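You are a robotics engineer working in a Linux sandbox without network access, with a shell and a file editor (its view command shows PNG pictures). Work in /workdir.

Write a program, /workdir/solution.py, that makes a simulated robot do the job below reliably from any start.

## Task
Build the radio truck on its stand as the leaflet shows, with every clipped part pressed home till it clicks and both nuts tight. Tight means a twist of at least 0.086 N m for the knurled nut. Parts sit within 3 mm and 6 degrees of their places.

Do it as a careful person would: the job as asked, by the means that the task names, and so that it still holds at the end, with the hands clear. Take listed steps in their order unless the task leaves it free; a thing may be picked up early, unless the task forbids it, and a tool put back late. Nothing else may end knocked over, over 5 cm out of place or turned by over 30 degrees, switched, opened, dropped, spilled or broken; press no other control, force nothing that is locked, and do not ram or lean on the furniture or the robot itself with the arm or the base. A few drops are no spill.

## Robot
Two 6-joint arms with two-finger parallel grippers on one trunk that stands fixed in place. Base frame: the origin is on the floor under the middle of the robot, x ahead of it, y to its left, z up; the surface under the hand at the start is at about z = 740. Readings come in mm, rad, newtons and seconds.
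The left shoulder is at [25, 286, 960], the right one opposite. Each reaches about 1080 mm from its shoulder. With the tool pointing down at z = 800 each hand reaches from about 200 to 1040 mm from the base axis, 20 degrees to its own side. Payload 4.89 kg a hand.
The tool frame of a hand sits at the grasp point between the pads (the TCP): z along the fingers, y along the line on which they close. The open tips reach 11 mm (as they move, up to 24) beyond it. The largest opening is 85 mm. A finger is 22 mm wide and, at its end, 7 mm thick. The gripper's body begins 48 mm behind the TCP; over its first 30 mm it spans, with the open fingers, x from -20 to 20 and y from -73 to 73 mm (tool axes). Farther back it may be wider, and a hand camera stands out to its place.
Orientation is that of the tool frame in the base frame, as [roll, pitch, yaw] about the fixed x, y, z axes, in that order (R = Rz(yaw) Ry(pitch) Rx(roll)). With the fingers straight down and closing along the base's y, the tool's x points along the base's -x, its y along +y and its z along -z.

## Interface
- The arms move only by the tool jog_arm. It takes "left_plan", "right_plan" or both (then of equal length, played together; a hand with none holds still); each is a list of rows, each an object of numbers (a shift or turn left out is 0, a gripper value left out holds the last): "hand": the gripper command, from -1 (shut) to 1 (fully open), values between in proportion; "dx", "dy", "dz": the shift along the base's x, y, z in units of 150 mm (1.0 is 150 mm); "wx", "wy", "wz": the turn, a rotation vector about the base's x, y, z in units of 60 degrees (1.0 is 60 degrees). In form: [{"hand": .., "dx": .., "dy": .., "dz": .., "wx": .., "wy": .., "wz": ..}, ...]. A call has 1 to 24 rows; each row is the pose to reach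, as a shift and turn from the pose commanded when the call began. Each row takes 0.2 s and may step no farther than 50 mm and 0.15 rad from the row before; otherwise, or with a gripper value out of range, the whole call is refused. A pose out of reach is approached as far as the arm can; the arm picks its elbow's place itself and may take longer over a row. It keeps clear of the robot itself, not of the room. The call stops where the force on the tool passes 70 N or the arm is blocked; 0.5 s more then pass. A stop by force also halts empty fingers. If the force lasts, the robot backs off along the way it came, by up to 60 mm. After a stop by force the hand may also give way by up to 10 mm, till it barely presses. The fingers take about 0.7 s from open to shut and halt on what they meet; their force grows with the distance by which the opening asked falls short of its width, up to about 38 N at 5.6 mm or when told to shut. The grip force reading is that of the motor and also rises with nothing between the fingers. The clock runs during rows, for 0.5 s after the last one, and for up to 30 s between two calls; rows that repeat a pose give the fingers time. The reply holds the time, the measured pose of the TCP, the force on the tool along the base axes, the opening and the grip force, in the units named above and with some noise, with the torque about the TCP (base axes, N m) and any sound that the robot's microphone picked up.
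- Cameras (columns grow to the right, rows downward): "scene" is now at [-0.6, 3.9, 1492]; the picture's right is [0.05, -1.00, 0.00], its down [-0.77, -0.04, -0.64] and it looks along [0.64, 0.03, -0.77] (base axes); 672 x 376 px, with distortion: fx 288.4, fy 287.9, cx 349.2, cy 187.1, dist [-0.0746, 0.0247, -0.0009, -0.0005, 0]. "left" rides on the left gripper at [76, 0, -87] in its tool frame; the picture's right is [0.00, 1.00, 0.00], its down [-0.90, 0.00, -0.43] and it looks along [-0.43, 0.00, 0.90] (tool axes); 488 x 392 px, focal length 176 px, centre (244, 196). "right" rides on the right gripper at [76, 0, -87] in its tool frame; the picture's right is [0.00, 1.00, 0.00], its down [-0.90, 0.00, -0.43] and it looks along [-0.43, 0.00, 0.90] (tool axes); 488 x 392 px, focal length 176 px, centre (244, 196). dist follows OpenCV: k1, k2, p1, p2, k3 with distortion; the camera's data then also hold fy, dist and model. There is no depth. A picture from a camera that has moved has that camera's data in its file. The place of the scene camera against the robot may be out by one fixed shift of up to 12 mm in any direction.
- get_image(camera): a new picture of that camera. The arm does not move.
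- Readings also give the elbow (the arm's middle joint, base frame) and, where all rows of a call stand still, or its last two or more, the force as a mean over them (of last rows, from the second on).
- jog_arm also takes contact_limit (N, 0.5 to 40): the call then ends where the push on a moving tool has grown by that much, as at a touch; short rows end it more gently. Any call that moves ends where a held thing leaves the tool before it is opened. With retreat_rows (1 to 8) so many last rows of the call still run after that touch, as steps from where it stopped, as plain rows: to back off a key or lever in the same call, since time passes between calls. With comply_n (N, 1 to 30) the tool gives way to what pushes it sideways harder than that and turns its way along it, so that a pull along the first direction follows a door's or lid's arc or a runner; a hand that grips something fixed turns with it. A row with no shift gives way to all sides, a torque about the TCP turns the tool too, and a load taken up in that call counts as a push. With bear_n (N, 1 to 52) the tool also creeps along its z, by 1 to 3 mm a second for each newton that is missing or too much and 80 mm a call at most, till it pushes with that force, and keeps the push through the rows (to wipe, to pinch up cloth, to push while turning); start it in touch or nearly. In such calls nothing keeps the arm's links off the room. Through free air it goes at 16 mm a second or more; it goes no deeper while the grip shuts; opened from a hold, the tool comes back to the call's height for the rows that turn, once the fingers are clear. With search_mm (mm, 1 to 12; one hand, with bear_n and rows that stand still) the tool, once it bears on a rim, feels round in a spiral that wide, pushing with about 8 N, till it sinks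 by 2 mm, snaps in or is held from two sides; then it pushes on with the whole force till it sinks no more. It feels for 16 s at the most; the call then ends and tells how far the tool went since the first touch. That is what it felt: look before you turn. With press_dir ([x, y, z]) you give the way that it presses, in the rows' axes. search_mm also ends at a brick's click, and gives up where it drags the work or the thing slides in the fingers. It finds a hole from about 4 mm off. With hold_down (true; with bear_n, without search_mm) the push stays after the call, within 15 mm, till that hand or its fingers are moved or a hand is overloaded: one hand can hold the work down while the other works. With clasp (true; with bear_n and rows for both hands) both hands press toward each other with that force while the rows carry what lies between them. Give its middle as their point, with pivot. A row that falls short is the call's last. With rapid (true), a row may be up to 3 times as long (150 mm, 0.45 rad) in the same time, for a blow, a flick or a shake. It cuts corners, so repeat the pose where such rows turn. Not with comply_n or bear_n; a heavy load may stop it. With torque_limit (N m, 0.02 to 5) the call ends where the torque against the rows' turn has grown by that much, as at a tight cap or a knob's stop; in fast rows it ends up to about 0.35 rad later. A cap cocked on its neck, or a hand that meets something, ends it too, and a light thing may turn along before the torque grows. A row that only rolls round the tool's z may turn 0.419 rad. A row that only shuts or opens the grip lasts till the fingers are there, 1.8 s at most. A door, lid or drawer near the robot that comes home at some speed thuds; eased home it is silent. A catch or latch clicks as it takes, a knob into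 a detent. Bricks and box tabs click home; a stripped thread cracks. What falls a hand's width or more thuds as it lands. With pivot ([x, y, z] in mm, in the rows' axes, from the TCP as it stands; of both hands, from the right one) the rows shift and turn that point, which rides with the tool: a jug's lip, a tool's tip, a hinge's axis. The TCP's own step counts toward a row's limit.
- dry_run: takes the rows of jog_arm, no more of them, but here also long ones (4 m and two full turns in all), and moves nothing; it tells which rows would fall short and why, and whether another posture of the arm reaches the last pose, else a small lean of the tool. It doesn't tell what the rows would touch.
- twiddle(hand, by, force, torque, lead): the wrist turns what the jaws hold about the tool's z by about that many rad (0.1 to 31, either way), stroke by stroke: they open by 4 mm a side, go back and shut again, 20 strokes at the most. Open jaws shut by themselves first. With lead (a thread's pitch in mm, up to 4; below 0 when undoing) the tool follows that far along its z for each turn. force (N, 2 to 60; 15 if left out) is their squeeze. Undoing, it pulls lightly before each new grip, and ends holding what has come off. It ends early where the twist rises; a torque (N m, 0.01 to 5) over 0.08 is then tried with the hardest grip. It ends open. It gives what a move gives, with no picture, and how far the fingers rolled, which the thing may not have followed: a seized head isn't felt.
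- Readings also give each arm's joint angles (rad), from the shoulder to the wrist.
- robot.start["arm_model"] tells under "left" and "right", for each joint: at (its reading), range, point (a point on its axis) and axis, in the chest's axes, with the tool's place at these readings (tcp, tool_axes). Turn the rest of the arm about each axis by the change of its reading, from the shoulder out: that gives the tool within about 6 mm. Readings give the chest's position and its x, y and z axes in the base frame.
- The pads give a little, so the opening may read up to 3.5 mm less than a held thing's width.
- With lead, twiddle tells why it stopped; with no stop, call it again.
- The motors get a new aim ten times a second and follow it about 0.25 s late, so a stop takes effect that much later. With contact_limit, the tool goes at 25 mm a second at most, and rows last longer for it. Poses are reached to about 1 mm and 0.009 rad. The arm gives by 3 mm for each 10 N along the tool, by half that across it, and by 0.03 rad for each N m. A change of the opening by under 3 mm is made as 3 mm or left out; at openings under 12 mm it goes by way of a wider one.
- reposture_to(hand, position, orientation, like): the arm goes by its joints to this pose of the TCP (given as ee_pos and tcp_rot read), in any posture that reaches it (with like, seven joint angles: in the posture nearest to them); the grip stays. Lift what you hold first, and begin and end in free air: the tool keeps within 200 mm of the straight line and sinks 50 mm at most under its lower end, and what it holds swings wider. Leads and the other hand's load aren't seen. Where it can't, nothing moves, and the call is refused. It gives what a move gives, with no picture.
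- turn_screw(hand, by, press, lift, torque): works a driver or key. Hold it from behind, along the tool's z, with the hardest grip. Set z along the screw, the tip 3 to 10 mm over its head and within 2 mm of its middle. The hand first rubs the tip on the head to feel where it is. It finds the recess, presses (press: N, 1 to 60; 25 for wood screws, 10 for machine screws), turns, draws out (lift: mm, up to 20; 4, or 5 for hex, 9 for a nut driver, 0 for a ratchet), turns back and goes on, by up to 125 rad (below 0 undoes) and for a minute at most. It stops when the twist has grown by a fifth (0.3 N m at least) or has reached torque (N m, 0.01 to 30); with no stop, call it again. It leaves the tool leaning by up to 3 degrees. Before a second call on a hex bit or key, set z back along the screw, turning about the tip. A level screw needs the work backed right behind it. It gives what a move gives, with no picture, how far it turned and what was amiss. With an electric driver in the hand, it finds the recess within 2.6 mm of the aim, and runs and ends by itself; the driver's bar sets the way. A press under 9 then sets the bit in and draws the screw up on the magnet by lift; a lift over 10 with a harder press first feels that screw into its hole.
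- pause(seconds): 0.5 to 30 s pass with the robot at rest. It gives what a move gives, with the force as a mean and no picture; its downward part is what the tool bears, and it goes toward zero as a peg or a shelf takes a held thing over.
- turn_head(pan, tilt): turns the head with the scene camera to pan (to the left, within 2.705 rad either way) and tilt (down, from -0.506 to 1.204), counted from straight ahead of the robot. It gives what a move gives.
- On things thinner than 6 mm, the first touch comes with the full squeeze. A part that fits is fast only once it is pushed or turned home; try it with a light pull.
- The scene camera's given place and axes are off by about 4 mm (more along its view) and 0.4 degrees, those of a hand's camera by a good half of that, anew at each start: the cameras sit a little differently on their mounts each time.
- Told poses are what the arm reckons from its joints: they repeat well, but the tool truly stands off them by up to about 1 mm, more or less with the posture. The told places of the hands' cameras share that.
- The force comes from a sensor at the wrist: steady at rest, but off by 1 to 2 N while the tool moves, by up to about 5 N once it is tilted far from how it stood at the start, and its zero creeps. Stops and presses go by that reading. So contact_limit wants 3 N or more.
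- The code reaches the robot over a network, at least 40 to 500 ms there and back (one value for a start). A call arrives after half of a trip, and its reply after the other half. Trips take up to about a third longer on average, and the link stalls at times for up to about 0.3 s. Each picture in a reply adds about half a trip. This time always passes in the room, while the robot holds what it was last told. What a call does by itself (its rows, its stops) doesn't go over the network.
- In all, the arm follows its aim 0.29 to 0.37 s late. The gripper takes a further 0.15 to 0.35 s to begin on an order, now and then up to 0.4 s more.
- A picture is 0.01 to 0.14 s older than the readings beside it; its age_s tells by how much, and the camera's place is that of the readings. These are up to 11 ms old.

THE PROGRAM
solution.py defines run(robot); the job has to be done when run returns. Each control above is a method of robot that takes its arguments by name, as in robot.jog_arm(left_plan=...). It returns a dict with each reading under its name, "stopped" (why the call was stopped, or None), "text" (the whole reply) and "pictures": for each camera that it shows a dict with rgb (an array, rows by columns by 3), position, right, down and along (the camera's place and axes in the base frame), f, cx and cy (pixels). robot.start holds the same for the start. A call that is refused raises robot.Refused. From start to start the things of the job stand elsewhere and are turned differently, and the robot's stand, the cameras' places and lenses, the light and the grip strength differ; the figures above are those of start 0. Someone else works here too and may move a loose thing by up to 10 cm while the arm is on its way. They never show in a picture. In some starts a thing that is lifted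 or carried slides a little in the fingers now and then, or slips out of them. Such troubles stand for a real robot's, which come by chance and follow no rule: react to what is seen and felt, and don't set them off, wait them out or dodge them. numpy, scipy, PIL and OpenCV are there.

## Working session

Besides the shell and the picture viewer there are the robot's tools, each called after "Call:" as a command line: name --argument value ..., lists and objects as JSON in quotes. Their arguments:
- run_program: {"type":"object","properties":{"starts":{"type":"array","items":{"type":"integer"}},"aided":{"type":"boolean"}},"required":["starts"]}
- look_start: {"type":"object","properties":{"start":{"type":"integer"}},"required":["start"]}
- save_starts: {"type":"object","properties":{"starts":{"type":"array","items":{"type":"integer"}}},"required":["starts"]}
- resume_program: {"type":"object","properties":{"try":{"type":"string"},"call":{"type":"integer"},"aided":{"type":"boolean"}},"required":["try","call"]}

Start 0 reads:
time: 0.0
left_ee_pos: [538.0, 157.3, 1046.4]
left_tcp_rot: [3.142, 0.0, -3.141]
left_wrist_force: [0.0, 0.0, 0.0]
left_torque: [0.0, 0.0, 0.0]
left_opening: 85.3
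left_gripper_force: 0.1
left_joint angles: [0.255, 0.113, 0.0, 1.7, 1.813, 1.571, 0.255]
left_elbow: [105.1, 401.1, 1381.9]
right_ee_pos: [546.2, -266.1, 1063.9]
right_tcp_rot: [-3.141, 0.0, 3.139]
right_wrist_force: [0.0, 0.0, 0.0]
right_torque: [0.0, 0.0, 0.0]
right_opening: 85.3
right_gripper_force: 0.1
right_joint angles: [0.04, 0.019, 0.0, 1.754, 1.773, 1.571, 0.042]
right_elbow: [68.0, -412.9, 1384.9]
chest position: [-0.0, 0.1, 960.1]
chest axes: [[1.0, 0.0, 0.0], [0.0, 1.0, 0.0], [0.0, 0.0, 1.0]]
head pan, tilt: [0.045, 0.873]
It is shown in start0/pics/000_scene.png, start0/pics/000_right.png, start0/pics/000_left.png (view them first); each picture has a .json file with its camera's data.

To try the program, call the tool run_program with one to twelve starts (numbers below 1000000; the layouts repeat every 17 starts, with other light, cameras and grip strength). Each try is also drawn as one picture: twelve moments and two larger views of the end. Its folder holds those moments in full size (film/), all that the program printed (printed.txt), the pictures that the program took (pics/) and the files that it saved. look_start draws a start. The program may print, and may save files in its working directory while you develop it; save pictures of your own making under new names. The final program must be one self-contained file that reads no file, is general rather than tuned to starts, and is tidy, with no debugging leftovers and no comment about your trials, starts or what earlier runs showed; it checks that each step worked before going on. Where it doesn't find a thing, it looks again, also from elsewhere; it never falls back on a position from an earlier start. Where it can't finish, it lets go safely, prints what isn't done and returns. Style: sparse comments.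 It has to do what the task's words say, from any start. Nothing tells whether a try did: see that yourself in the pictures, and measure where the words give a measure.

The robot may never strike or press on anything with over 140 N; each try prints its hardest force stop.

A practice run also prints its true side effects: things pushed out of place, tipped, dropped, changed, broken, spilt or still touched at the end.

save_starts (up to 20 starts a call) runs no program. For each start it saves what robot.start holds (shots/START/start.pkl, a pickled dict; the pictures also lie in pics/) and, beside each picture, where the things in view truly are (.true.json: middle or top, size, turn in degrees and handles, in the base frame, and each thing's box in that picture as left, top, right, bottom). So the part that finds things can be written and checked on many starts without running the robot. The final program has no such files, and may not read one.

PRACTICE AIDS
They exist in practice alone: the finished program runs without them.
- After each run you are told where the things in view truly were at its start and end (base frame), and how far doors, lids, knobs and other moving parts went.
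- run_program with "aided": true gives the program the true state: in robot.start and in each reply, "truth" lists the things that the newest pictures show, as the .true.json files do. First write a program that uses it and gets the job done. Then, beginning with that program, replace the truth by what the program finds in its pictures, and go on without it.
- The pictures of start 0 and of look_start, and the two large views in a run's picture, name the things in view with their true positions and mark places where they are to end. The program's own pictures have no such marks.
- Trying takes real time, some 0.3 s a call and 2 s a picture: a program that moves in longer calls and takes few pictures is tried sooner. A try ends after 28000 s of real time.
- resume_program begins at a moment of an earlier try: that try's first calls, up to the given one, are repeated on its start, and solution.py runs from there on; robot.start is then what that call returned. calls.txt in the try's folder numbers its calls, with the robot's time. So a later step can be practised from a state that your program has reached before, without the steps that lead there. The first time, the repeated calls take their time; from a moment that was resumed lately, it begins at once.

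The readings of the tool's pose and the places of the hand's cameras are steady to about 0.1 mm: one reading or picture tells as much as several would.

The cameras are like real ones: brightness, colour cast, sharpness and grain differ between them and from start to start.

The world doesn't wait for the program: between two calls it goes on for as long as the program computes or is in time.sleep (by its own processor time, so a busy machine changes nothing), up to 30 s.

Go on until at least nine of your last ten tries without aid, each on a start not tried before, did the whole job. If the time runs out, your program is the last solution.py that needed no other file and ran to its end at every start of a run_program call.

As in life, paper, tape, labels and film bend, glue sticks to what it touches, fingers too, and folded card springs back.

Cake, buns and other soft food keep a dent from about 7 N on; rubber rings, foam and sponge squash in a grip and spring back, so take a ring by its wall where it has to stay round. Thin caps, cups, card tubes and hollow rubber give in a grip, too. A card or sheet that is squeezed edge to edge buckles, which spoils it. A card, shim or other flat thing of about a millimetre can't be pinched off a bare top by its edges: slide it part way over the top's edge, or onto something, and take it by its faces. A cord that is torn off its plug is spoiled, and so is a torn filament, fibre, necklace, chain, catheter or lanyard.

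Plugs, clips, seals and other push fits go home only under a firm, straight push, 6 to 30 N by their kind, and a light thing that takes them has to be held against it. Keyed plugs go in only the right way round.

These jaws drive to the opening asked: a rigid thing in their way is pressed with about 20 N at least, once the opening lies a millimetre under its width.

```bash
cd /workdir; ls -laR . | head -60; cat start0/pics/*.json; nproc; free -g; python3 --version
```

```text
.:
total 16
drwxr-xr-x  4 agent agent 4096 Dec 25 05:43 .
drwxr-xr-x 22 root  root  4096 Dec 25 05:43 ..
drwxr-xr-x  2 agent agent 4096 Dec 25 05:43 pics
drwxr-xr-x  3 agent agent 4096 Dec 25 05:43 start0

./pics:
total 8
drwxr-xr-x 2 agent agent 4096 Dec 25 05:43 .
drwxr-xr-x 4 agent agent 4096 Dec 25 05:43 ..

./start0:
total 12
drwxr-xr-x 3 agent agent 4096 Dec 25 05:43 .
drwxr-xr-x 4 agent agent 4096 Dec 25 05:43 ..
drwxr-xr-x 2 agent agent 4096 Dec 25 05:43 pics

./start0/pics:
total 928
drwxr-xr-x 2 agent agent   4096 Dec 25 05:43 .
drwxr-xr-x 3 agent agent   4096 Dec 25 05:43 ..
-rw-r--r-- 1 agent agent    193 Jan  1  1970 000_left.json
-rw-r--r-- 1 agent agent 279221 Jan  1  1970 000_left.png
-rw-r--r-- 1 agent agent    194 Jan  1  1970 000_right.json
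-rw-r--r-- 1 agent agent 266008 Jan  1  1970 000_right.png
-rw-r--r-- 1 agent agent    273 Jan  1  1970 000_scene.json
-rw-r--r-- 1 agent agent 378469 Jan  1  1970 000_scene.png
{"position": [462.5, 157.4, 1132.6], "right": [0.0011, 1.0, 0.0012], "down": [0.9025, -0.0015, 0.4308], "along": [0.4308, 0.0006, -0.9025], "f": 175.7, "cx": 244.0, "cy": 196.0, "age_s": 0.092}{"position": [470.3, -265.4, 1151.0], "right": [0.0025, 1.0, 0.0013], "down": [0.9024, -0.0029, 0.4308], "along": [0.4308, 0.0001, -0.9024], "f": 175.7, "cx": 244.0, "cy": 196.0, "age_s": 0.095}{"position": [-0.6, 3.9, 1492.0], "right": [0.0458, -0.9989, 0.0], "down": [-0.7656, -0.0351, -0.6424], "along": [0.6417, 0.0294, -0.7664], "f": 288.4, "cx": 349.2, "cy": 187.1, "fy": 287.9, "dist": [-0.0746, 0.0247, -0.0009, -0.0005, 0], "model": "radial", "age_s": 0.075}2
               total        used        free      shared  buff/cache   available
Mem:               3           0           3           0           0           3
Swap:              0           0           0
Python 3.13.15
```

View /workdir/start0/pics/000_scene.png

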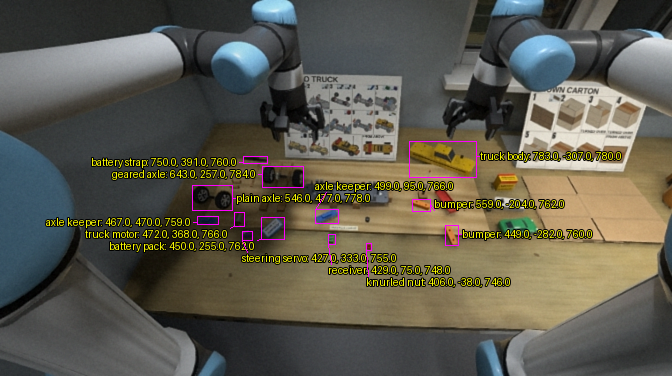

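View /workdir/start0/pics/000_right.png

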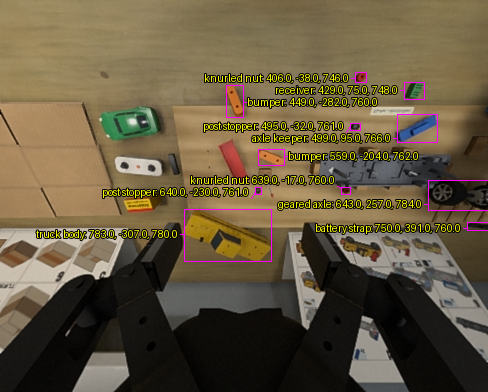

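View /workdir/start0/pics/000_left.png

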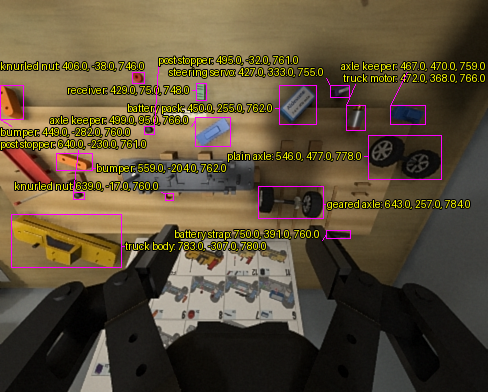

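Call:
save_starts --starts '[0,1,2,3,4,5,6,7,8,9,10,11,12,13,14,15,16]'

```text
shots/0: start.pkl, pics/000_scene.true.json, pics/000_right.true.json, pics/000_left.true.json
shots/1: start.pkl, pics/000_scene.true.json, pics/000_right.true.json, pics/000_left.true.json
shots/2: start.pkl, pics/000_scene.true.json, pics/000_right.true.json, pics/000_left.true.json
shots/3: start.pkl, pics/000_scene.true.json, pics/000_right.true.json, pics/000_left.true.json
shots/4: start.pkl, pics/000_scene.true.json, pics/000_right.true.json, pics/000_left.true.json
shots/5: start.pkl, pics/000_scene.true.json, pics/000_right.true.json, pics/000_left.true.json
shots/6: start.pkl, pics/000_scene.true.json, pics/000_right.true.json, pics/000_left.true.json
shots/7: start.pkl, pics/000_scene.true.json, pics/000_right.true.json, pics/000_left.true.json
shots/8: start.pkl, pics/000_scene.true.json, pics/000_right.true.json, pics/000_left.true.json
shots/9: start.pkl, pics/000_scene.true.json, pics/000_right.true.json, pics/000_left.true.json
shots/10: start.pkl, pics/000_scene.true.json, pics/000_right.true.json, pics/000_left.true.json
shots/11: start.pkl, pics/000_scene.true.json, pics/000_right.true.json, pics/000_left.true.json
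shots/12: start.pkl, pics/000_scene.true.json, pics/000_right.true.json, pics/000_left.true.json
shots/13: start.pkl, pics/000_scene.true.json, pics/000_right.true.json, pics/000_left.true.json
shots/14: start.pkl, pics/000_scene.true.json, pics/000_right.true.json, pics/000_left.true.json
shots/15: start.pkl, pics/000_scene.true.json, pics/000_right.true.json, pics/000_left.true.json
shots/16: start.pkl, pics/000_scene.true.json, pics/000_right.true.json, pics/000_left.true.json
```

Call:
look_start --start 1

```text
time: 0.0
left_ee_pos: [545.9, 126.9, 1049.7]
left_tcp_rot: [-3.141, 0.0, -3.14]
left_wrist_force: [0.0, 0.0, 0.0]
left_torque: [0.0, 0.0, 0.0]
left_opening: 85.3
left_gripper_force: 0.0
left_joint angles: [0.304, 0.164, 0.0, 1.632, 1.796, 1.571, 0.305]
left_elbow: [124.0, 393.0, 1379.1]
right_ee_pos: [668.8, -339.9, 1032.9]
right_tcp_rot: [-3.141, 0.0, 3.141]
right_wrist_force: [0.0, 0.0, 0.0]
right_torque: [0.0, 0.0, 0.0]
right_opening: 85.3
right_gripper_force: 0.0
right_joint angles: [-0.089, 0.283, 0.0, 1.529, 1.812, 1.571, -0.091]
right_elbow: [179.1, -424.0, 1367.9]
chest position: [0.0, 0.0, 960.1]
chest axes: [[1.0, 0.0004, 0.0], [-0.0004, 1.0, 0.0], [0.0, 0.0, 1.0]]
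head pan, tilt: [0.014, 0.831]
pictures: runs/002_start1/pics/000_scene.png, runs/002_start1/pics/000_right.png, runs/002_start1/pics/000_left.png
```

```bash
cd /workdir; ls -R shots/0 runs; python3 -c "
import json
for c in ['scene','left','right']:
    d=json.load(open(f'shots/0/pics/000_{c}.true.json'))
    print(c, type(d))
    if isinstance(d,dict):
        for k,v in d.items(): print(k,v)
    else:
        for v in d: print(v)
"
python3 -c "
import pickle
d=pickle.load(open('shots/0/start.pkl','rb'))
for k,v in d.items():
    if k!='pictures': print(k,repr(v))
print({k:{kk:(vv if kk!='rgb' else vv.shape) for kk,vv in v.items()} for k,v in d['pictures'].items()})
"; pip list 2>/dev/null
```

```text
runs:
002_start1

runs/002_start1:
pics

runs/002_start1/pics:
000_left.json
000_left.png
000_right.json
000_right.png
000_scene.json
000_scene.png

shots/0:
pics
start.pkl

shots/0/pics:
000_left.json
000_left.png
000_left.true.json
000_right.json
000_right.png
000_right.true.json
000_scene.json
000_scene.png
000_scene.true.json
scene <class 'dict'>
time_s 0.0
things [{'name': 'geared axle', 'centre': [643.0, 257.0, 784.0], 'size': [59.0, 128.0, 59.0], 'yaw': -7.0, 'tilt': 0, 'foot_top_z': [754.0, 813.0], 'box': [262, 166, 303, 187]}, {'name': 'plain axle', 'centre': [546.0, 477.0, 778.0], 'size': [59.0, 116.0, 59.0], 'yaw': -17.0, 'tilt': 8, 'foot_top_z': [740.0, 815.0], 'box': [192, 185, 232, 210]}, {'name': 'battery pack', 'centre': [450.0, 255.0, 762.0], 'size': [62.0, 32.0, 18.0], 'yaw': 134.0, 'tilt': 24, 'foot_top_z': [740.0, 783.0], 'box': [261, 217, 284, 239]}, {'name': 'battery strap', 'centre': [750.0, 391.0, 760.0], 'size': [92.0, 14.0, 13.0], 'yaw': -97.0, 'tilt': 0, 'foot_top_z': [754.0, 767.0], 'box': [243, 156, 267, 163]}, {'name': 'truck body', 'centre':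 [783.0, -307.0, 780.0], 'size': [236.0, 76.0, 61.0], 'yaw': -119.0, 'tilt': 8, 'foot_top_z': [740.0, 820.0], 'box': [409, 141, 476, 177]}, {'name': 'truck motor', 'centre': [472.0, 368.0, 766.0], 'size': [24.0, 42.0, 24.0], 'yaw': 88.0, 'tilt': 0, 'foot_top_z': [754.0, 778.0], 'box': [234, 212, 244, 226]}, {'name': 'axle keeper', 'centre': [499.0, 95.0, 766.0], 'size': [23.0, 69.0, 23.0], 'yaw': 31.0, 'tilt': 0, 'foot_top_z': [754.0, 777.0], 'box': [315, 209, 338, 223]}, {'name': 'axle keeper', 'centre': [467.0, 470.0, 759.0], 'size': [23.0, 69.0, 23.0], 'yaw': 171.0, 'tilt': 14, 'foot_top_z': [740.0, 779.0], 'box': [197, 216, 218, 224]}, {'name': 'steering servo', 'centre': [427.0, 333.0, 755.0], 'size': [23.0, 12.0, 30.0], 'yaw': 109.0, 'tilt': 0, 'foot_top_z': [740.0, 769.0], 'box': [242, 231, 252, 240]}, {'name': 'receiver', 'centre': [429.0, 75.0, 748.0], 'size': [26.0, 16.0, 16.0], 'yaw': 174.0, 'tilt': 0, 'foot_top_z': [740.0, 756.0], 'box': [328, 234, 335, 244]}, {'name': 'knurled nut', 'centre': [406.0, -38.0, 746.0], 'size': [16.0, 16.0, 13.0], 'yaw': 69.0, 'tilt': 0, 'foot_top_z': [740.0, 753.0], 'box': [366, 243, 371, 250]}, {'name': 'knurled nut', 'centre': [639.0, -17.0, 760.0], 'size': [16.0, 16.0, 13.0], 'yaw': 81.0, 'tilt': 0, 'foot_top_z': [754.0, 767.0]}, {'name': 'bumper', 'centre': [559.0, -204.0, 762.0], 'size': [17.0, 58.0, 16.0], 'yaw': 159.0, 'tilt': 0, 'foot_top_z': [754.0, 770.0], 'box': [412, 199, 430, 211]}, {'name': 'bumper', 'centre': [449.0, -282.0, 760.0], 'size': [17.0, 58.0, 16.0], 'yaw': -71.0, 'tilt': 26, 'foot_top_z': [739.0, 780.0], 'box': [445, 225, 458, 245]}, {'name': 'post stopper', 'centre': [640.0, -230.0, 761.0], 'size': [14.0, 14.0, 14.0], 'yaw': 103.0, 'tilt': 0, 'foot_top_z': [754.0, 767.0]}, {'name': 'post stopper', 'centre':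 [495.0, -32.0, 761.0], 'size': [14.0, 14.0, 14.0], 'yaw': 117.0, 'tilt': 0, 'foot_top_z': [754.0, 767.0]}]
left <class 'dict'>
time_s 0.0
things [{'name': 'geared axle', 'centre': [643.0, 257.0, 784.0], 'size': [59.0, 128.0, 59.0], 'yaw': -7.0, 'tilt': 0, 'foot_top_z': [754.0, 813.0], 'box': [258, 186, 323, 218]}, {'name': 'plain axle', 'centre': [546.0, 477.0, 778.0], 'size': [59.0, 116.0, 59.0], 'yaw': -17.0, 'tilt': 8, 'foot_top_z': [740.0, 815.0], 'box': [368, 135, 441, 179]}, {'name': 'battery pack', 'centre': [450.0, 255.0, 762.0], 'size': [62.0, 32.0, 18.0], 'yaw': 134.0, 'tilt': 24, 'foot_top_z': [740.0, 783.0], 'box': [279, 85, 316, 124]}, {'name': 'battery strap', 'centre': [750.0, 391.0, 760.0], 'size': [92.0, 14.0, 13.0], 'yaw': -97.0, 'tilt': 0, 'foot_top_z': [754.0, 767.0], 'box': [326, 230, 350, 238]}, {'name': 'truck body', 'centre': [783.0, -307.0, 780.0], 'size': [236.0, 76.0, 61.0], 'yaw': -119.0, 'tilt': 8, 'foot_top_z': [740.0, 820.0], 'box': [11, 214, 121, 267]}, {'name': 'truck motor', 'centre': [472.0, 368.0, 766.0], 'size': [24.0, 42.0, 24.0], 'yaw': 88.0, 'tilt': 0, 'foot_top_z': [754.0, 778.0], 'box': [346, 105, 365, 130]}, {'name': 'axle keeper', 'centre': [499.0, 95.0, 766.0], 'size': [23.0, 69.0, 23.0], 'yaw': 31.0, 'tilt': 0, 'foot_top_z': [754.0, 777.0], 'box': [195, 117, 230, 146]}, {'name': 'axle keeper', 'centre': [467.0, 470.0, 759.0], 'size': [23.0, 69.0, 23.0], 'yaw': 171.0, 'tilt': 14, 'foot_top_z': [740.0, 779.0], 'box': [390, 105, 425, 124]}, {'name': 'steering servo', 'centre': [427.0, 333.0, 755.0], 'size': [23.0, 12.0, 30.0], 'yaw': 109.0, 'tilt': 0, 'foot_top_z': [740.0, 769.0], 'box': [330, 85, 349, 97]}, {'name': 'receiver', 'centre': [429.0, 75.0, 748.0], 'size': [26.0, 16.0, 16.0], 'yaw': 174.0, 'tilt': 0, 'foot_top_z': [740.0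, 756.0], 'box': [196, 83, 206, 100]}, {'name': 'knurled nut', 'centre': [406.0, -38.0, 746.0], 'size': [16.0, 16.0, 13.0], 'yaw': 69.0, 'tilt': 0, 'foot_top_z': [740.0, 753.0], 'box': [132, 72, 144, 83]}, {'name': 'knurled nut', 'centre': [639.0, -17.0, 760.0], 'size': [16.0, 16.0, 13.0], 'yaw': 81.0, 'tilt': 0, 'foot_top_z': [754.0, 767.0], 'box': [165, 193, 173, 200]}, {'name': 'bumper', 'centre': [559.0, -204.0, 762.0], 'size': [17.0, 58.0, 16.0], 'yaw': 159.0, 'tilt': 0, 'foot_top_z': [754.0, 770.0], 'box': [56, 153, 92, 170]}, {'name': 'bumper', 'centre': [449.0, -282.0, 760.0], 'size': [17.0, 58.0, 16.0], 'yaw': -71.0, 'tilt': 26, 'foot_top_z': [739.0, 780.0], 'box': [0, 85, 23, 119]}, {'name': 'post stopper', 'centre': [640.0, -230.0, 761.0], 'size': [14.0, 14.0, 14.0], 'yaw': 103.0, 'tilt': 0, 'foot_top_z': [754.0, 767.0], 'box': [73, 192, 84, 199]}, {'name': 'post stopper', 'centre': [495.0, -32.0, 761.0], 'size': [14.0, 14.0, 14.0], 'yaw': 117.0, 'tilt': 0, 'foot_top_z': [754.0, 767.0], 'box': [144, 126, 154, 134]}]
right <class 'dict'>
time_s 0.0
things [{'name': 'geared axle', 'centre': [643.0, 257.0, 784.0], 'size': [59.0, 128.0, 59.0], 'yaw': -7.0, 'tilt': 0, 'foot_top_z': [754.0, 813.0], 'box': [428, 180, 488, 210]}, {'name': 'plain axle', 'centre': [546.0, 477.0, 778.0], 'size': [59.0, 116.0, 59.0], 'yaw': -17.0, 'tilt': 8, 'foot_top_z': [740.0, 815.0]}, {'name': 'battery pack', 'centre': [450.0, 255.0, 762.0], 'size': [62.0, 32.0, 18.0], 'yaw': 134.0, 'tilt': 24, 'foot_top_z': [740.0, 783.0]}, {'name': 'battery strap', 'centre': [750.0, 391.0, 760.0], 'size': [92.0, 14.0, 13.0], 'yaw': -97.0, 'tilt': 0, 'foot_top_z': [754.0, 767.0], 'box': [467, 222, 488, 230]}, {'name': 'truck body', 'centre': [783.0, -307.0, 780.0], 'size': [236.0, 76.0, 61.0], 'yaw':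 -119.0, 'tilt': 8, 'foot_top_z': [740.0, 820.0], 'box': [184, 209, 271, 261]}, {'name': 'truck motor', 'centre': [472.0, 368.0, 766.0], 'size': [24.0, 42.0, 24.0], 'yaw': 88.0, 'tilt': 0, 'foot_top_z': [754.0, 778.0]}, {'name': 'axle keeper', 'centre': [499.0, 95.0, 766.0], 'size': [23.0, 69.0, 23.0], 'yaw': 31.0, 'tilt': 0, 'foot_top_z': [754.0, 777.0], 'box': [397, 114, 437, 142]}, {'name': 'axle keeper', 'centre': [467.0, 470.0, 759.0], 'size': [23.0, 69.0, 23.0], 'yaw': 171.0, 'tilt': 14, 'foot_top_z': [740.0, 779.0]}, {'name': 'steering servo', 'centre': [427.0, 333.0, 755.0], 'size': [23.0, 12.0, 30.0], 'yaw': 109.0, 'tilt': 0, 'foot_top_z': [740.0, 769.0]}, {'name': 'receiver', 'centre': [429.0, 75.0, 748.0], 'size': [26.0, 16.0, 16.0], 'yaw': 174.0, 'tilt': 0, 'foot_top_z': [740.0, 756.0], 'box': [404, 82, 424, 99]}, {'name': 'knurled nut', 'centre': [406.0, -38.0, 746.0], 'size': [16.0, 16.0, 13.0], 'yaw': 69.0, 'tilt': 0, 'foot_top_z': [740.0, 753.0], 'box': [355, 72, 366, 82]}, {'name': 'knurled nut', 'centre': [639.0, -17.0, 760.0], 'size': [16.0, 16.0, 13.0], 'yaw': 81.0, 'tilt': 0, 'foot_top_z': [754.0, 767.0], 'box': [341, 187, 350, 194]}, {'name': 'bumper', 'centre': [559.0, -204.0, 762.0], 'size': [17.0, 58.0, 16.0], 'yaw': 159.0, 'tilt': 0, 'foot_top_z': [754.0, 770.0], 'box': [258, 149, 284, 165]}, {'name': 'bumper', 'centre': [449.0, -282.0, 760.0], 'size': [17.0, 58.0, 16.0], 'yaw': -71.0, 'tilt': 26, 'foot_top_z': [739.0, 780.0], 'box': [226, 85, 243, 117]}, {'name': 'post stopper', 'centre': [640.0, -230.0, 761.0], 'size': [14.0, 14.0, 14.0], 'yaw': 103.0, 'tilt': 0, 'foot_top_z': [754.0, 767.0], 'box': [255, 187, 261, 194]}, {'name': 'post stopper', 'centre': [495.0, -32.0, 761.0], 'size': [14.0, 14.0, 14.0], 'yaw': 117.0, 'tilt': 0, 'foot_top_z':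 [754.0, 767.0], 'box': [350, 123, 360, 130]}]
stopped None
text 'time: 0.0\nleft_ee_pos: [538.0, 157.3, 1046.4]\nleft_tcp_rot: [3.142, 0.0, -3.141]\nleft_wrist_force: [0.0, 0.0, 0.0]\nleft_torque: [0.0, 0.0, 0.0]\nleft_opening: 85.3\nleft_gripper_force: 0.1\nleft_joint angles: [0.255, 0.113, 0.0, 1.7, 1.813, 1.571, 0.255]\nleft_elbow: [105.1, 401.1, 1381.9]\nright_ee_pos: [546.2, -266.1, 1063.9]\nright_tcp_rot: [-3.141, 0.0, 3.139]\nright_wrist_force: [0.0, 0.0, 0.0]\nright_torque: [0.0, 0.0, 0.0]\nright_opening: 85.3\nright_gripper_force: 0.1\nright_joint angles: [0.04, 0.019, 0.0, 1.754, 1.773, 1.571, 0.042]\nright_elbow: [68.0, -412.9, 1384.9]\nchest position: [-0.0, 0.1, 960.1]\nchest axes: [[1.0, 0.0, 0.0], [0.0, 1.0, 0.0], [0.0, 0.0, 1.0]]\nhead pan, tilt: [0.045, 0.873]'
time 0.0
left_ee_pos [538.0, 157.3, 1046.4]
left_tcp_rot [3.142, 0.0, -3.141]
left_wrist_force [0.0, 0.0, 0.0]
left_torque [0.0, 0.0, 0.0]
left_opening 85.3
left_gripper_force 0.1
left_joint angles [0.255, 0.113, 0.0, 1.7, 1.813, 1.571, 0.255]
left_elbow [105.1, 401.1, 1381.9]
right_ee_pos [546.2, -266.1, 1063.9]
right_tcp_rot [-3.141, 0.0, 3.139]
right_wrist_force [0.0, 0.0, 0.0]
right_torque [0.0, 0.0, 0.0]
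right_opening 85.3
right_gripper_force 0.1
right_joint angles [0.04, 0.019, 0.0, 1.754, 1.773, 1.571, 0.042]
right_elbow [68.0, -412.9, 1384.9]
chest position [-0.0, 0.1, 960.1]
chest axes [[1.0, 0.0, 0.0], [0.0, 1.0, 0.0], [0.0, 0.0, 1.0]]
head pan, tilt [0.045, 0.873]
arm_model {'left': {'at': [0.25429, 0.11345, 0.0, 1.69908, 1.8127, 1.57062, 0.25429], 'range': [[-2.96706, 2.96706], [-1.65806, 1.95477], [0.0, 0.0], [0.03491, 2.86234], [-1.15192, 4.76475], [-2.96706, 2.96706], [-3.05433, 3.05433]], 'point': [[60.0, 420.0, 0.0], [25.3, 286.4, 0.0], [25.3, 286.4, 0.0], [104.8, 401.1, 422.3], [473.2, 305.4, 328.4], [441.2, 182.5, 328.4], [538.0, 157.3, 228.4]], 'axis': [[0.0, 0.0, -1.0], [0.2515, 0.9678, 0.0], [0.0, 0.0, 0.0], [0.2515, 0.9678, 0.0], [-0.2515, -0.9678, 0.0], [0.9678, -0.2515, 0.0001], [0.0, 0.0001, 1.0]], 'slides': [False, False, False, False, False, False, False], 'tcp': [538.0, 157.3, 86.4], 'tool_axes': [[-1.0, -0.0001, 0.0], [-0.0001, 1.0, -0.0001], [0.0, -0.0001, -1.0]]}, 'right': {'at': [0.04049, 0.01885, 0.0, 1.75475, 1.77378, 1.57062, 0.04189], 'range': [[-2.96706, 2.96706], [-1.65806, 1.95477], [0.0, 0.0], [0.03491, 2.86234], [-1.15192, 4.76475], [-2.96706, 2.96706], [-3.05433, 3.05433]], 'point': [[60.0, -420.0, 0.0], [54.4, -282.1, 0.0], [54.4, -282.1, 0.0], [67.7, -412.7, 424.9], [451.4, -397.1, 345.9], [446.2, -270.2, 345.9], [546.2, -266.1, 245.9]], 'axis': [[0.0, 0.0, 1.0], [-0.0406, 0.9992, 0.0], [0.0, 0.0, 0.0], [-0.0406, 0.9992, 0.0], [0.0406, -0.9992, 0.0], [-0.9992, -0.0406, -0.0001], [0.0001, 0.0002, -1.0]], 'slides': [False, False, False, False, False, False, False], 'tcp': [546.2, -266.1, 103.9], 'tool_axes': [[-1.0, 0.0013, -0.0001], [0.0013, 1.0, 0.0002], [0.0001, 0.0002, -1.0]]}}
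{'scene': {'position': array([-6.000e-01,  3.900e+00,  1.492e+03]), 'right': array([ 0.0458, -0.9989,  0.    ]), 'down': array([-0.7656, -0.0351, -0.6424]), 'along': array([ 0.6417,  0.0294, -0.7664]), 'f': 288.4, 'cx': 349.2, 'cy': 187.1, 'fy': 287.9, 'dist': array([-0.0746,  0.0247, -0.0009, -0.0005,  0.    ]), 'model': 'radial', 'age_s': 0.075, 'rgb': (376, 672, 3)}, 'right': {'position': array([ 470.3, -265.4, 1151. ]), 'right': array([0.0025, 1.    , 0.0013]), 'down': array([ 0.9024, -0.0029,  0.4308]), 'along': array([ 4.308e-01,  1.000e-04, -9.024e-01]), 'f': 175.7, 'cx': 244.0, 'cy': 196.0, 'age_s': 0.095, 'rgb': (392, 488, 3)}, 'left': {'position': array([ 462.5,  157.4, 1132.6]), 'right': array([0.0011, 1.    , 0.0012]), 'down': array([ 0.9025, -0.0015,  0.4308]), 'along': array([ 4.308e-01,  6.000e-04, -9.025e-01]), 'f': 175.7, 'cx': 244.0, 'cy': 196.0, 'age_s': 0.092, 'rgb': (392, 488, 3)}}
```

View /workdir/runs/002_start1/pics/000_scene.png

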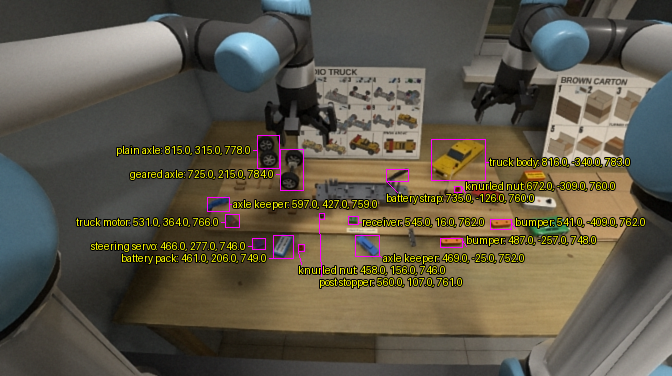

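View /workdir/v/a.png

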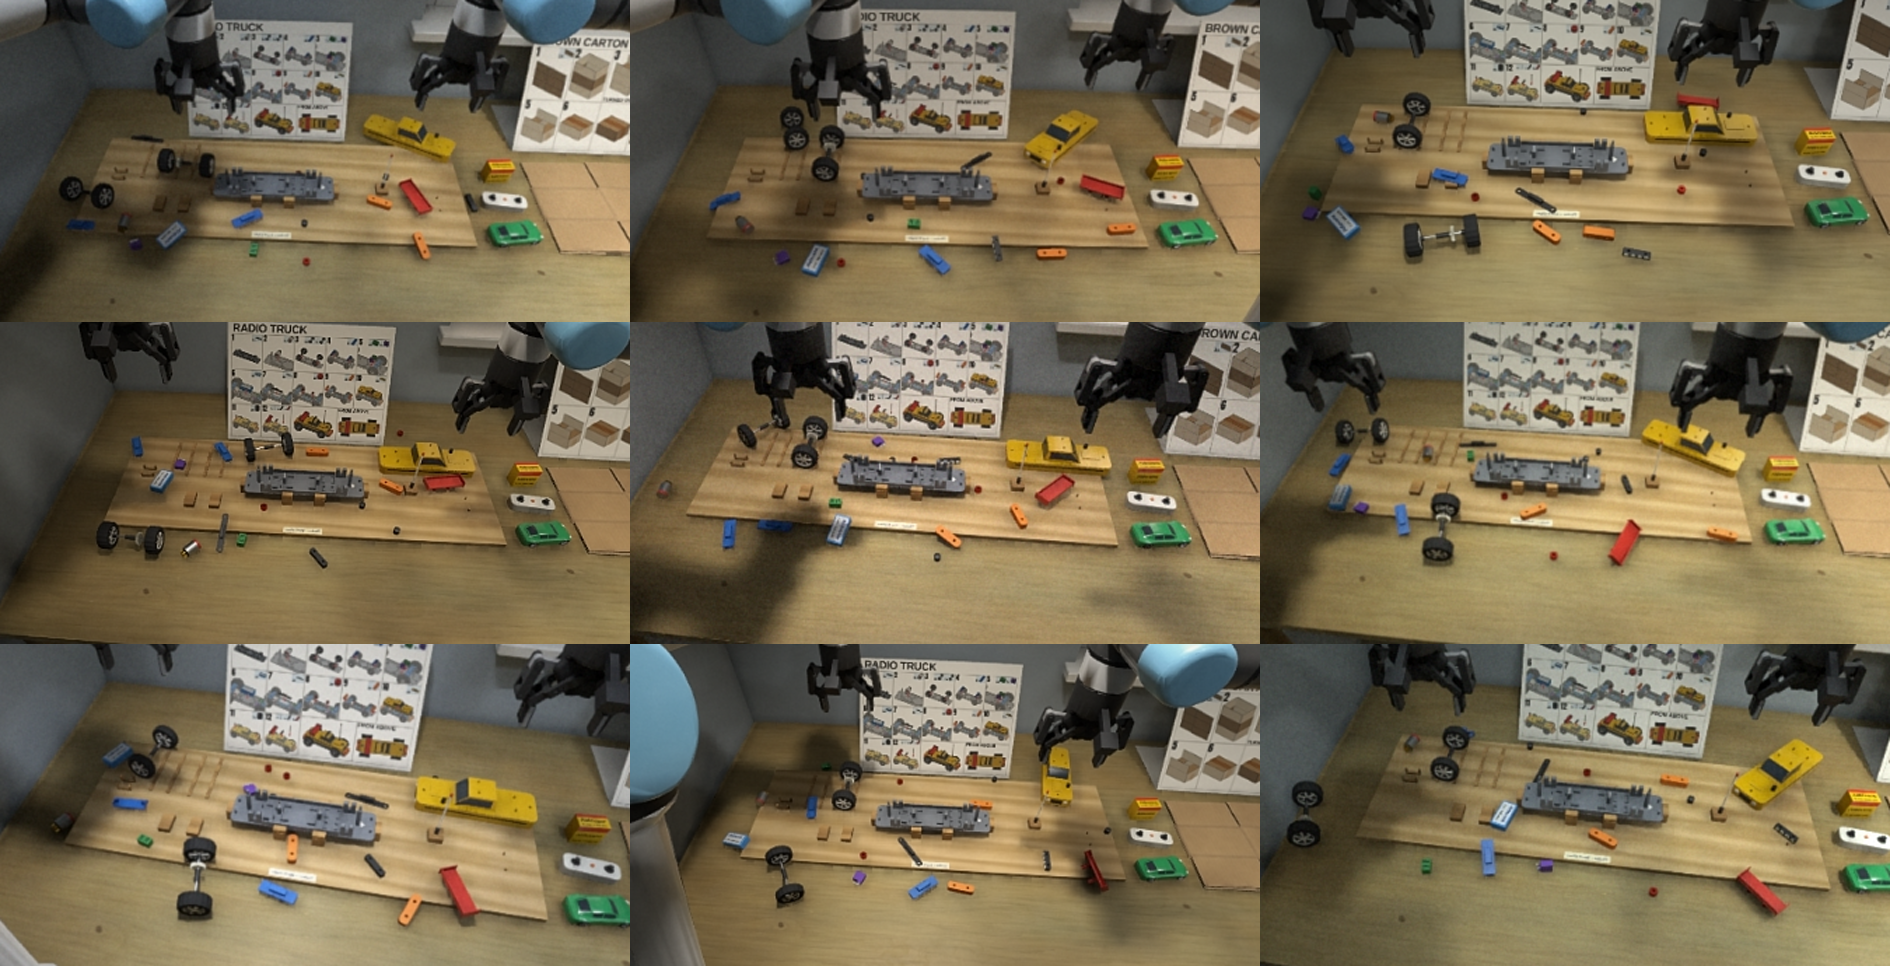

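View /workdir/v/c.png

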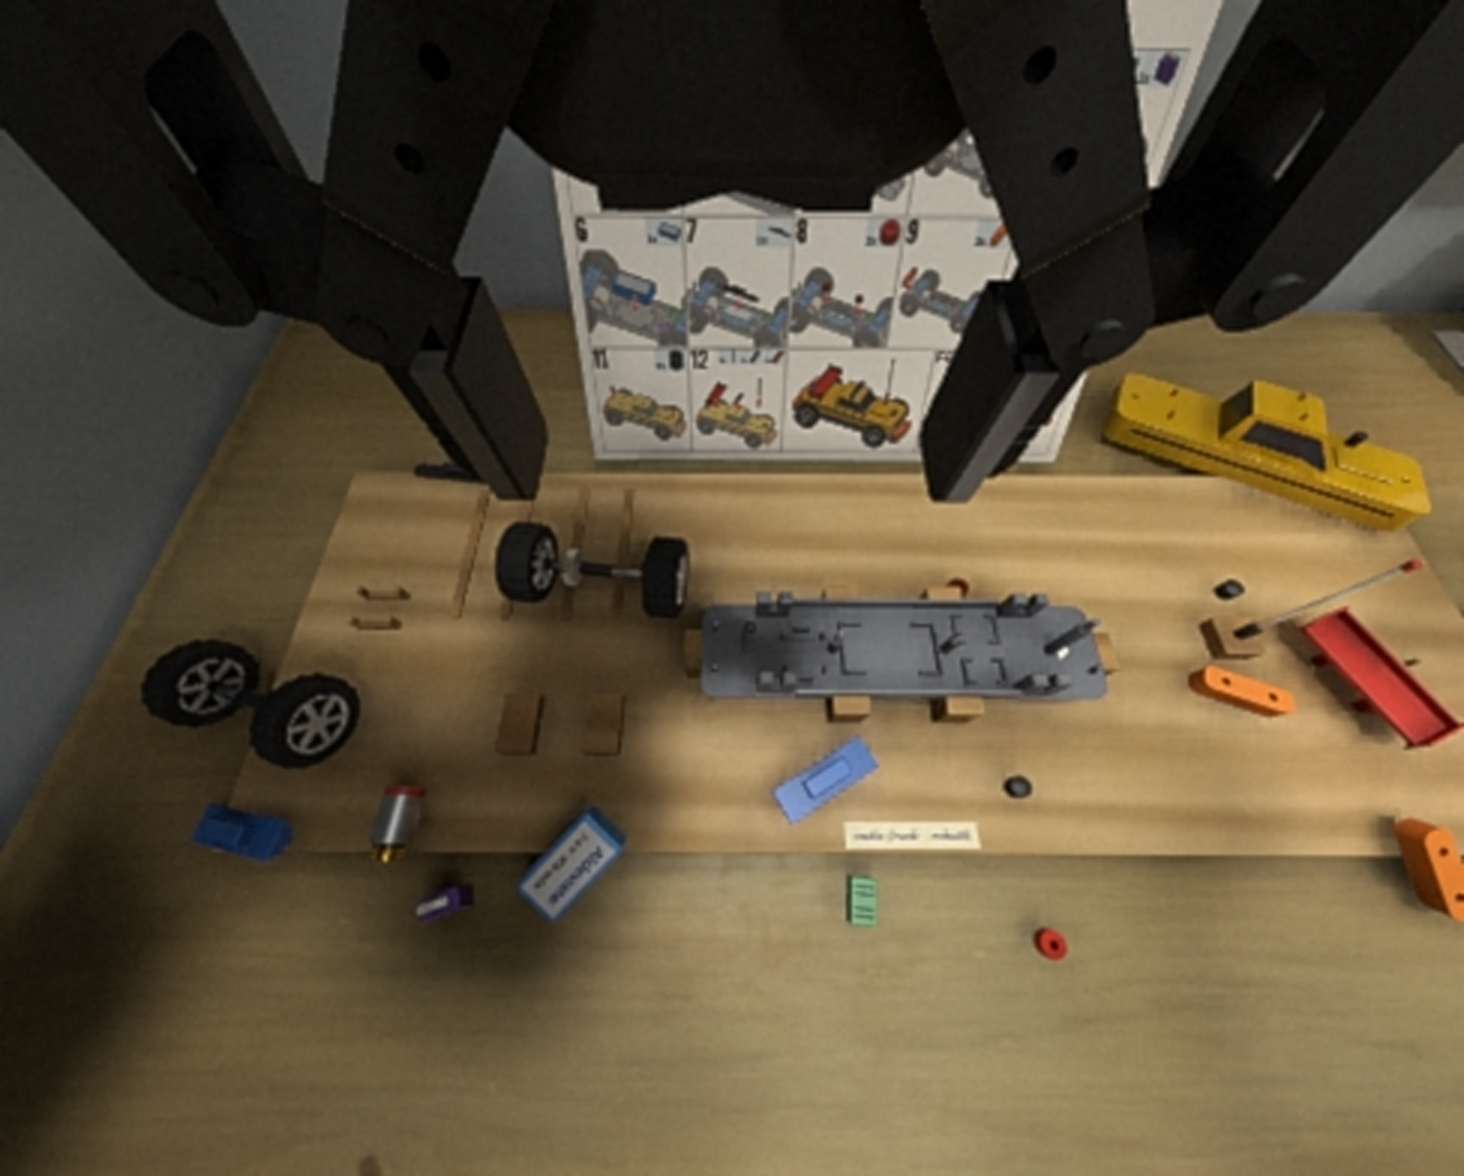

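```bash
cd /workdir; python3 -c "
import json,collections
by=collections.defaultdict(list)
for k in range(17):
    d=json.load(open(f'shots/{k}/pics/000_scene.true.json'))
    if k==0: print([x for x in d])
    for t in d['things']: by[t['name']].append((k,t))
for n,l in by.items():
    print(n,l[0][1]['size'], {kk for _,t in l for kk in t})
    print('  '+'; '.join(f\"{k}:{int(t['centre'][0])},{int(t['centre'][1])},{int(t['centre'][2])} y{int(t['yaw'])} t{t['tilt']}\" for k,t in l))
"
```

```text
['time_s', 'things']
geared axle [59.0, 128.0, 59.0] {'name', 'box', 'foot_top_z', 'centre', 'yaw', 'size', 'tilt'}
  0:643,257,784 y-7 t0; 1:725,215,784 y-90 t0; 2:450,191,770 y-166 t0; 3:510,355,770 y177 t28; 4:825,315,784 y-90 t0; 5:566,264,778 y-86 t8; 6:417,251,778 y-79 t8; 7:675,215,784 y-90 t0; 8:533,550,770 y-69 t144; 9:775,265,784 y-90 t0; 10:675,315,784 y-90 t0; 11:675,215,784 y-90 t0; 12:757,412,784 y-6 t0; 13:825,315,784 y-90 t0; 14:725,265,784 y-90 t0; 15:725,215,784 y-90 t0; 16:788,351,784 y151 t22
plain axle [59.0, 116.0, 59.0] {'name', 'box', 'foot_top_z', 'centre', 'yaw', 'size', 'tilt'}
  0:546,477,778 y-17 t8; 1:815,315,778 y109 t8; 2:725,300,784 y-90 t0; 3:802,83,784 y-163 t0; 4:872,442,784 y-128 t0; 5:844,534,778 y-1 t8; 6:702,437,784 y-101 t0; 7:403,310,777 y117 t8; 8:725,300,784 y-90 t0; 9:550,223,778 y119 t8; 10:418,406,770 y170 t0; 11:541,468,778 y141 t8; 12:789,196,784 y175 t0; 13:825,400,784 y-90 t0; 14:771,393,784 y41 t0; 15:566,248,784 y70 t0; 16:445,358,770 y168 t34
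battery pack [62.0, 32.0, 18.0] {'name', 'box', 'foot_top_z', 'centre', 'yaw', 'size', 'tilt'}
  0:450,255,762 y134 t24; 1:461,206,749 y-15 t0; 2:477,384,756 y49 t14; 3:685,333,763 y166 t0; 4:588,202,758 y168 t17; 5:636,511,763 y-175 t0; 6:696,525,763 y-25 t0; 7:498,462,757 y-107 t15; 8:586,159,763 y165 t0; 9:798,461,763 y74 t0; 10:558,475,763 y111 t0; 11:689,382,763 y-84 t0; 12:764,527,763 y-77 t0; 13:553,410,749 y27 t0; 14:482,448,749 y88 t0; 15:599,487,749 y155 t0; 16:726,484,763 y121 t0
battery strap [92.0, 14.0, 13.0] {'name', 'box', 'foot_top_z', 'centre', 'yaw', 'size', 'tilt'}
  0:750,391,760 y-97 t0; 1:735,-126,760 y-53 t0; 2:545,30,760 y58 t0; 3:547,165,759 y-3 t16; 4:796,195,760 y-116 t0; 5:843,246,760 y97 t0; 6:669,-28,760 y-101 t0; 7:499,40,760 y37 t0; 8:719,104,760 y-13 t0; 9:802,49,760 y58 t0; 10:661,155,760 y-88 t0; 11:688,113,760 y-170 t0; 12:560,73,760 y-107 t0; 13:807,210,760 y121 t0; 14:567,-61,760 y91 t0; 15:718,77,760 y59 t0; 16:796,58,760 y-96 t0
truck body [236.0, 76.0, 61.0] {'name', 'box', 'foot_top_z', 'centre', 'yaw', 'size', 'tilt'}
  0:783,-307,780 y-119 t8; 1:816,-340,783 y136 t7; 2:743,-315,784 y-90 t0; 3:793,-315,784 y-90 t0; 4:844,-262,784 y-91 t0; 5:872,-266,784 y-118 t0; 6:696,-243,784 y88 t0; 7:784,-348,782 y170 t5; 8:783,-406,784 y135 t0; 9:793,-265,784 y-90 t0; 10:753,-172,784 y179 t0; 11:776,-345,782 y47 t7; 12:793,-215,784 y-90 t0; 13:922,-247,783 y38 t6; 14:743,-265,784 y-90 t0; 15:743,-315,784 y-90 t0; 16:819,-319,783 y126 t8
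truck motor [24.0, 42.0, 24.0] {'name', 'box', 'foot_top_z', 'centre', 'yaw', 'size', 'tilt'}
  0:472,368,766 y88 t0; 1:531,364,766 y-42 t0; 2:750,372,766 y170 t0; 3:502,228,752 y50 t0; 4:672,618,752 y-86 t3; 5:788,355,766 y99 t0; 6:502,566,752 y63 t0; 7:633,437,766 y-96 t0; 8:761,403,766 y77 t0; 9:518,328,752 y65 t0; 10:678,569,761 y165 t90; 11:780,282,752 y-104 t0; 12:501,234,752 y-32 t0; 13:752,510,766 y-34 t0; 14:633,414,766 y167 t0; 15:539,139,766 y123 t0; 16:652,516,752 y-67 t0
axle keeper [23.0, 69.0, 23.0] {'name', 'box', 'foot_top_z', 'centre', 'yaw', 'size', 'tilt'}
  0:499,95,766 y31 t0; 0:467,470,759 y171 t14; 1:469,-25,752 y-46 t0; 1:597,427,759 y-164 t16; 2:675,440,759 y130 t14; 2:587,200,766 y165 t0; 3:804,428,766 y113 t0; 3:798,200,766 y-57 t0; 4:592,339,752 y-1 t0; 4:563,426,752 y107 t0; 5:592,359,759 y-68 t14; 5:749,562,752 y-97 t0; 6:566,441,765 y-176 t180; 6:427,109,752 y165 t0; 7:408,4,752 y40 t0; 7:610,298,766 y100 t0; 8:489,172,759 y-76 t14; 8:832,310,750 y4 t55; 9:593,26,766 y-73 t0; 9:510,392,752 y-76 t0; 10:469,298,759 y89 t14; 10:646,409,766 y-50 t0; 11:428,115,759 y-76 t15; 11:399,182,752 y116 t0; 12:498,52,752 y168 t0; 12:582,520,766 y-67 t0; 13:842,487,766 y133 t0; 13:615,298,766 y15 t0; 14:444,219,750 y141 t55; 14:754,189,766 y91 t0; 15:489,341,759 y-88 t14; 15:781,381,766 y21 t0; 16:510,93,759 y64 t14; 16:581,513,750 y-92 t55
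steering servo [23.0, 12.0, 30.0] {'name', 'box', 'foot_top_z', 'centre', 'yaw', 'size', 'tilt'}
  0:427,333,755 y109 t0; 1:466,277,746 y-147 t90; 2:501,457,746 y-9 t90; 3:750,301,760 y83 t90; 4:865,159,760 y-45 t90; 5:614,457,760 y167 t90; 6:652,212,760 y129 t90; 7:422,151,746 y-109 t90; 8:487,67,751 y-7 t90; 9:801,399,760 y-121 t90; 10:565,535,760 y-20 t90; 11:655,470,746 y-146 t90; 12:711,553,751 y-178 t131; 13:677,485,760 y-19 t90; 14:493,302,751 y108 t69; 15:513,69,760 y-99 t90; 16:555,354,760 y-149 t90
receiver [26.0, 16.0, 16.0] {'name', 'box', 'foot_top_z', 'centre', 'yaw', 'size', 'tilt'}
  0:429,75,748 y174 t0; 1:545,16,762 y-95 t0; 2:546,464,753 y161 t90; 3:535,121,748 y-11 t0; 4:657,223,762 y-88 t0; 5:795,254,762 y14 t0; 6:483,378,762 y-105 t0; 7:778,299,748 y114 t90; 8:459,284,748 y12 t0; 9:699,516,748 y-79 t0; 10:776,337,748 y0 t0; 11:483,345,762 y-100 t0; 12:542,169,748 y-99 t0; 13:655,555,748 y-70 t0; 14:475,109,748 y27 t0; 15:635,353,762 y-115 t0; 16:726,88,762 y-99 t0
knurled nut [16.0, 16.0, 13.0] {'name', 'box', 'foot_top_z', 'centre', 'yaw', 'size', 'tilt'}
  0:406,-38,746 y69 t0; 0:639,-17,760 y81 t0; 1:458,156,746 y66 t0; 1:672,-309,760 y179 t0; 2:543,145,760 y79 t0; 2:576,-252,760 y-41 t0; 3:924,-272,746 y165 t0; 3:621,80,760 y75 t0; 4:807,68,760 y74 t0; 4:726,-78,760 y155 t0; 5:538,37,746 y131 t0; 5:674,155,760 y-128 t0; 6:717,187,760 y-60 t0; 6:702,144,760 y-100 t0; 7:475,146,760 y77 t0; 7:720,82,760 y32 t0; 8:729,6,760 y-70 t0; 8:461,-134,746 y141 t0; 9:658,-139,760 y120 t0; 10:663,-96,760 y127 t0; 10:543,-77,760 y-111 t0; 11:348,-27,746 y-177 t0; 11:478,175,760 y83 t0; 12:636,172,760 y160 t0; 12:611,-5,760 y-12 t0; 13:696,319,760 y110 t0; 13:518,97,746 y136 t0; 14:695,212,760 y156 t0; 14:767,127,760 y-130 t0; 15:488,4,746 y153 t0; 15:679,-299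,760 y-140 t0; 16:793,-119,760 y-45 t0; 16:507,16,760 y57 t0
bumper [17.0, 58.0, 16.0] {'name', 'box', 'foot_top_z', 'centre', 'yaw', 'size', 'tilt'}
  0:559,-204,762 y159 t0; 0:449,-282,760 y-71 t26; 1:487,-257,748 y3 t0; 1:541,-409,762 y6 t0; 2:477,7,748 y-37 t0; 2:479,-89,749 y65 t90; 3:704,-218,762 y-32 t0; 3:814,-41,762 y2 t0; 4:656,-161,762 y-69 t0; 4:593,-18,757 y-38 t28; 5:636,88,762 y-148 t0; 5:612,-297,762 y-13 t0; 6:516,99,762 y-83 t0; 6:432,-121,756 y67 t16; 7:413,-79,748 y170 t0; 7:651,-133,762 y176 t0; 8:557,-36,762 y153 t0; 8:730,-179,762 y-6 t0; 9:609,105,762 y-175 t0; 9:537,-182,756 y55 t19; 10:553,-148,762 y-118 t0; 10:435,-249,748 y30 t0; 11:415,-104,748 y-109 t0; 11:434,-362,748 y28 t0; 12:666,-236,762 y140 t0; 12:799,53,762 y33 t0; 13:553,-103,748 y-32 t0; 13:590,116,756 y136 t23; 14:480,33,755 y-50 t17; 14:710,-14,762 y-129 t0; 15:533,-438,762 y162 t0; 15:826,-301,756 y-58 t18; 16:542,-361,762 y-57 t0; 16:594,-237,762 y88 t0
post stopper [14.0, 14.0, 14.0] {'name', 'box', 'foot_top_z', 'centre', 'yaw', 'size', 'tilt'}
  0:640,-230,761 y103 t0; 0:495,-32,761 y117 t0; 1:560,107,761 y151 t0; 1:675,132,761 y-37 t0; 2:678,-313,761 y129 t0; 3:642,-145,761 y78 t0; 3:573,-216,761 y95 t0; 4:548,1,747 y-66 t0; 5:841,-44,761 y-176 t0; 5:811,-15,761 y-13 t0; 6:638,161,761 y148 t0; 6:766,-169,747 y-158 t0; 7:750,-176,761 y-147 t0; 7:590,-447,761 y-176 t0; 8:683,-211,761 y149 t0; 8:795,138,761 y96 t0; 9:563,-66,761 y98 t0; 9:518,60,747 y-7 t0; 10:722,139,761 y133 t0; 10:467,161,761 y78 t0; 11:417,-152,747 y38 t0; 11:468,-301,761 y49 t0; 12:632,-45,761 y-128 t0; 12:673,-160,761 y144 t0; 13:653,232,761 y-129 t0; 13:666,122,761 y-59 t0; 14:498,-99,747 y93 t87; 14:788,-2,761 y-32 t0; 15:584,-8,761 y61 t0; 15:512,-355,761 y97 t0; 16:640,-136,761 y-173 t0; 16:776,177,761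 y-118 t0
spoiler [34.0, 92.0, 34.0] {'name', 'box', 'foot_top_z', 'centre', 'yaw', 'size', 'tilt'}
  2:834,-328,757 y-9 t0; 4:725,-240,771 y-135 t0; 9:684,-290,771 y-164 t0
```

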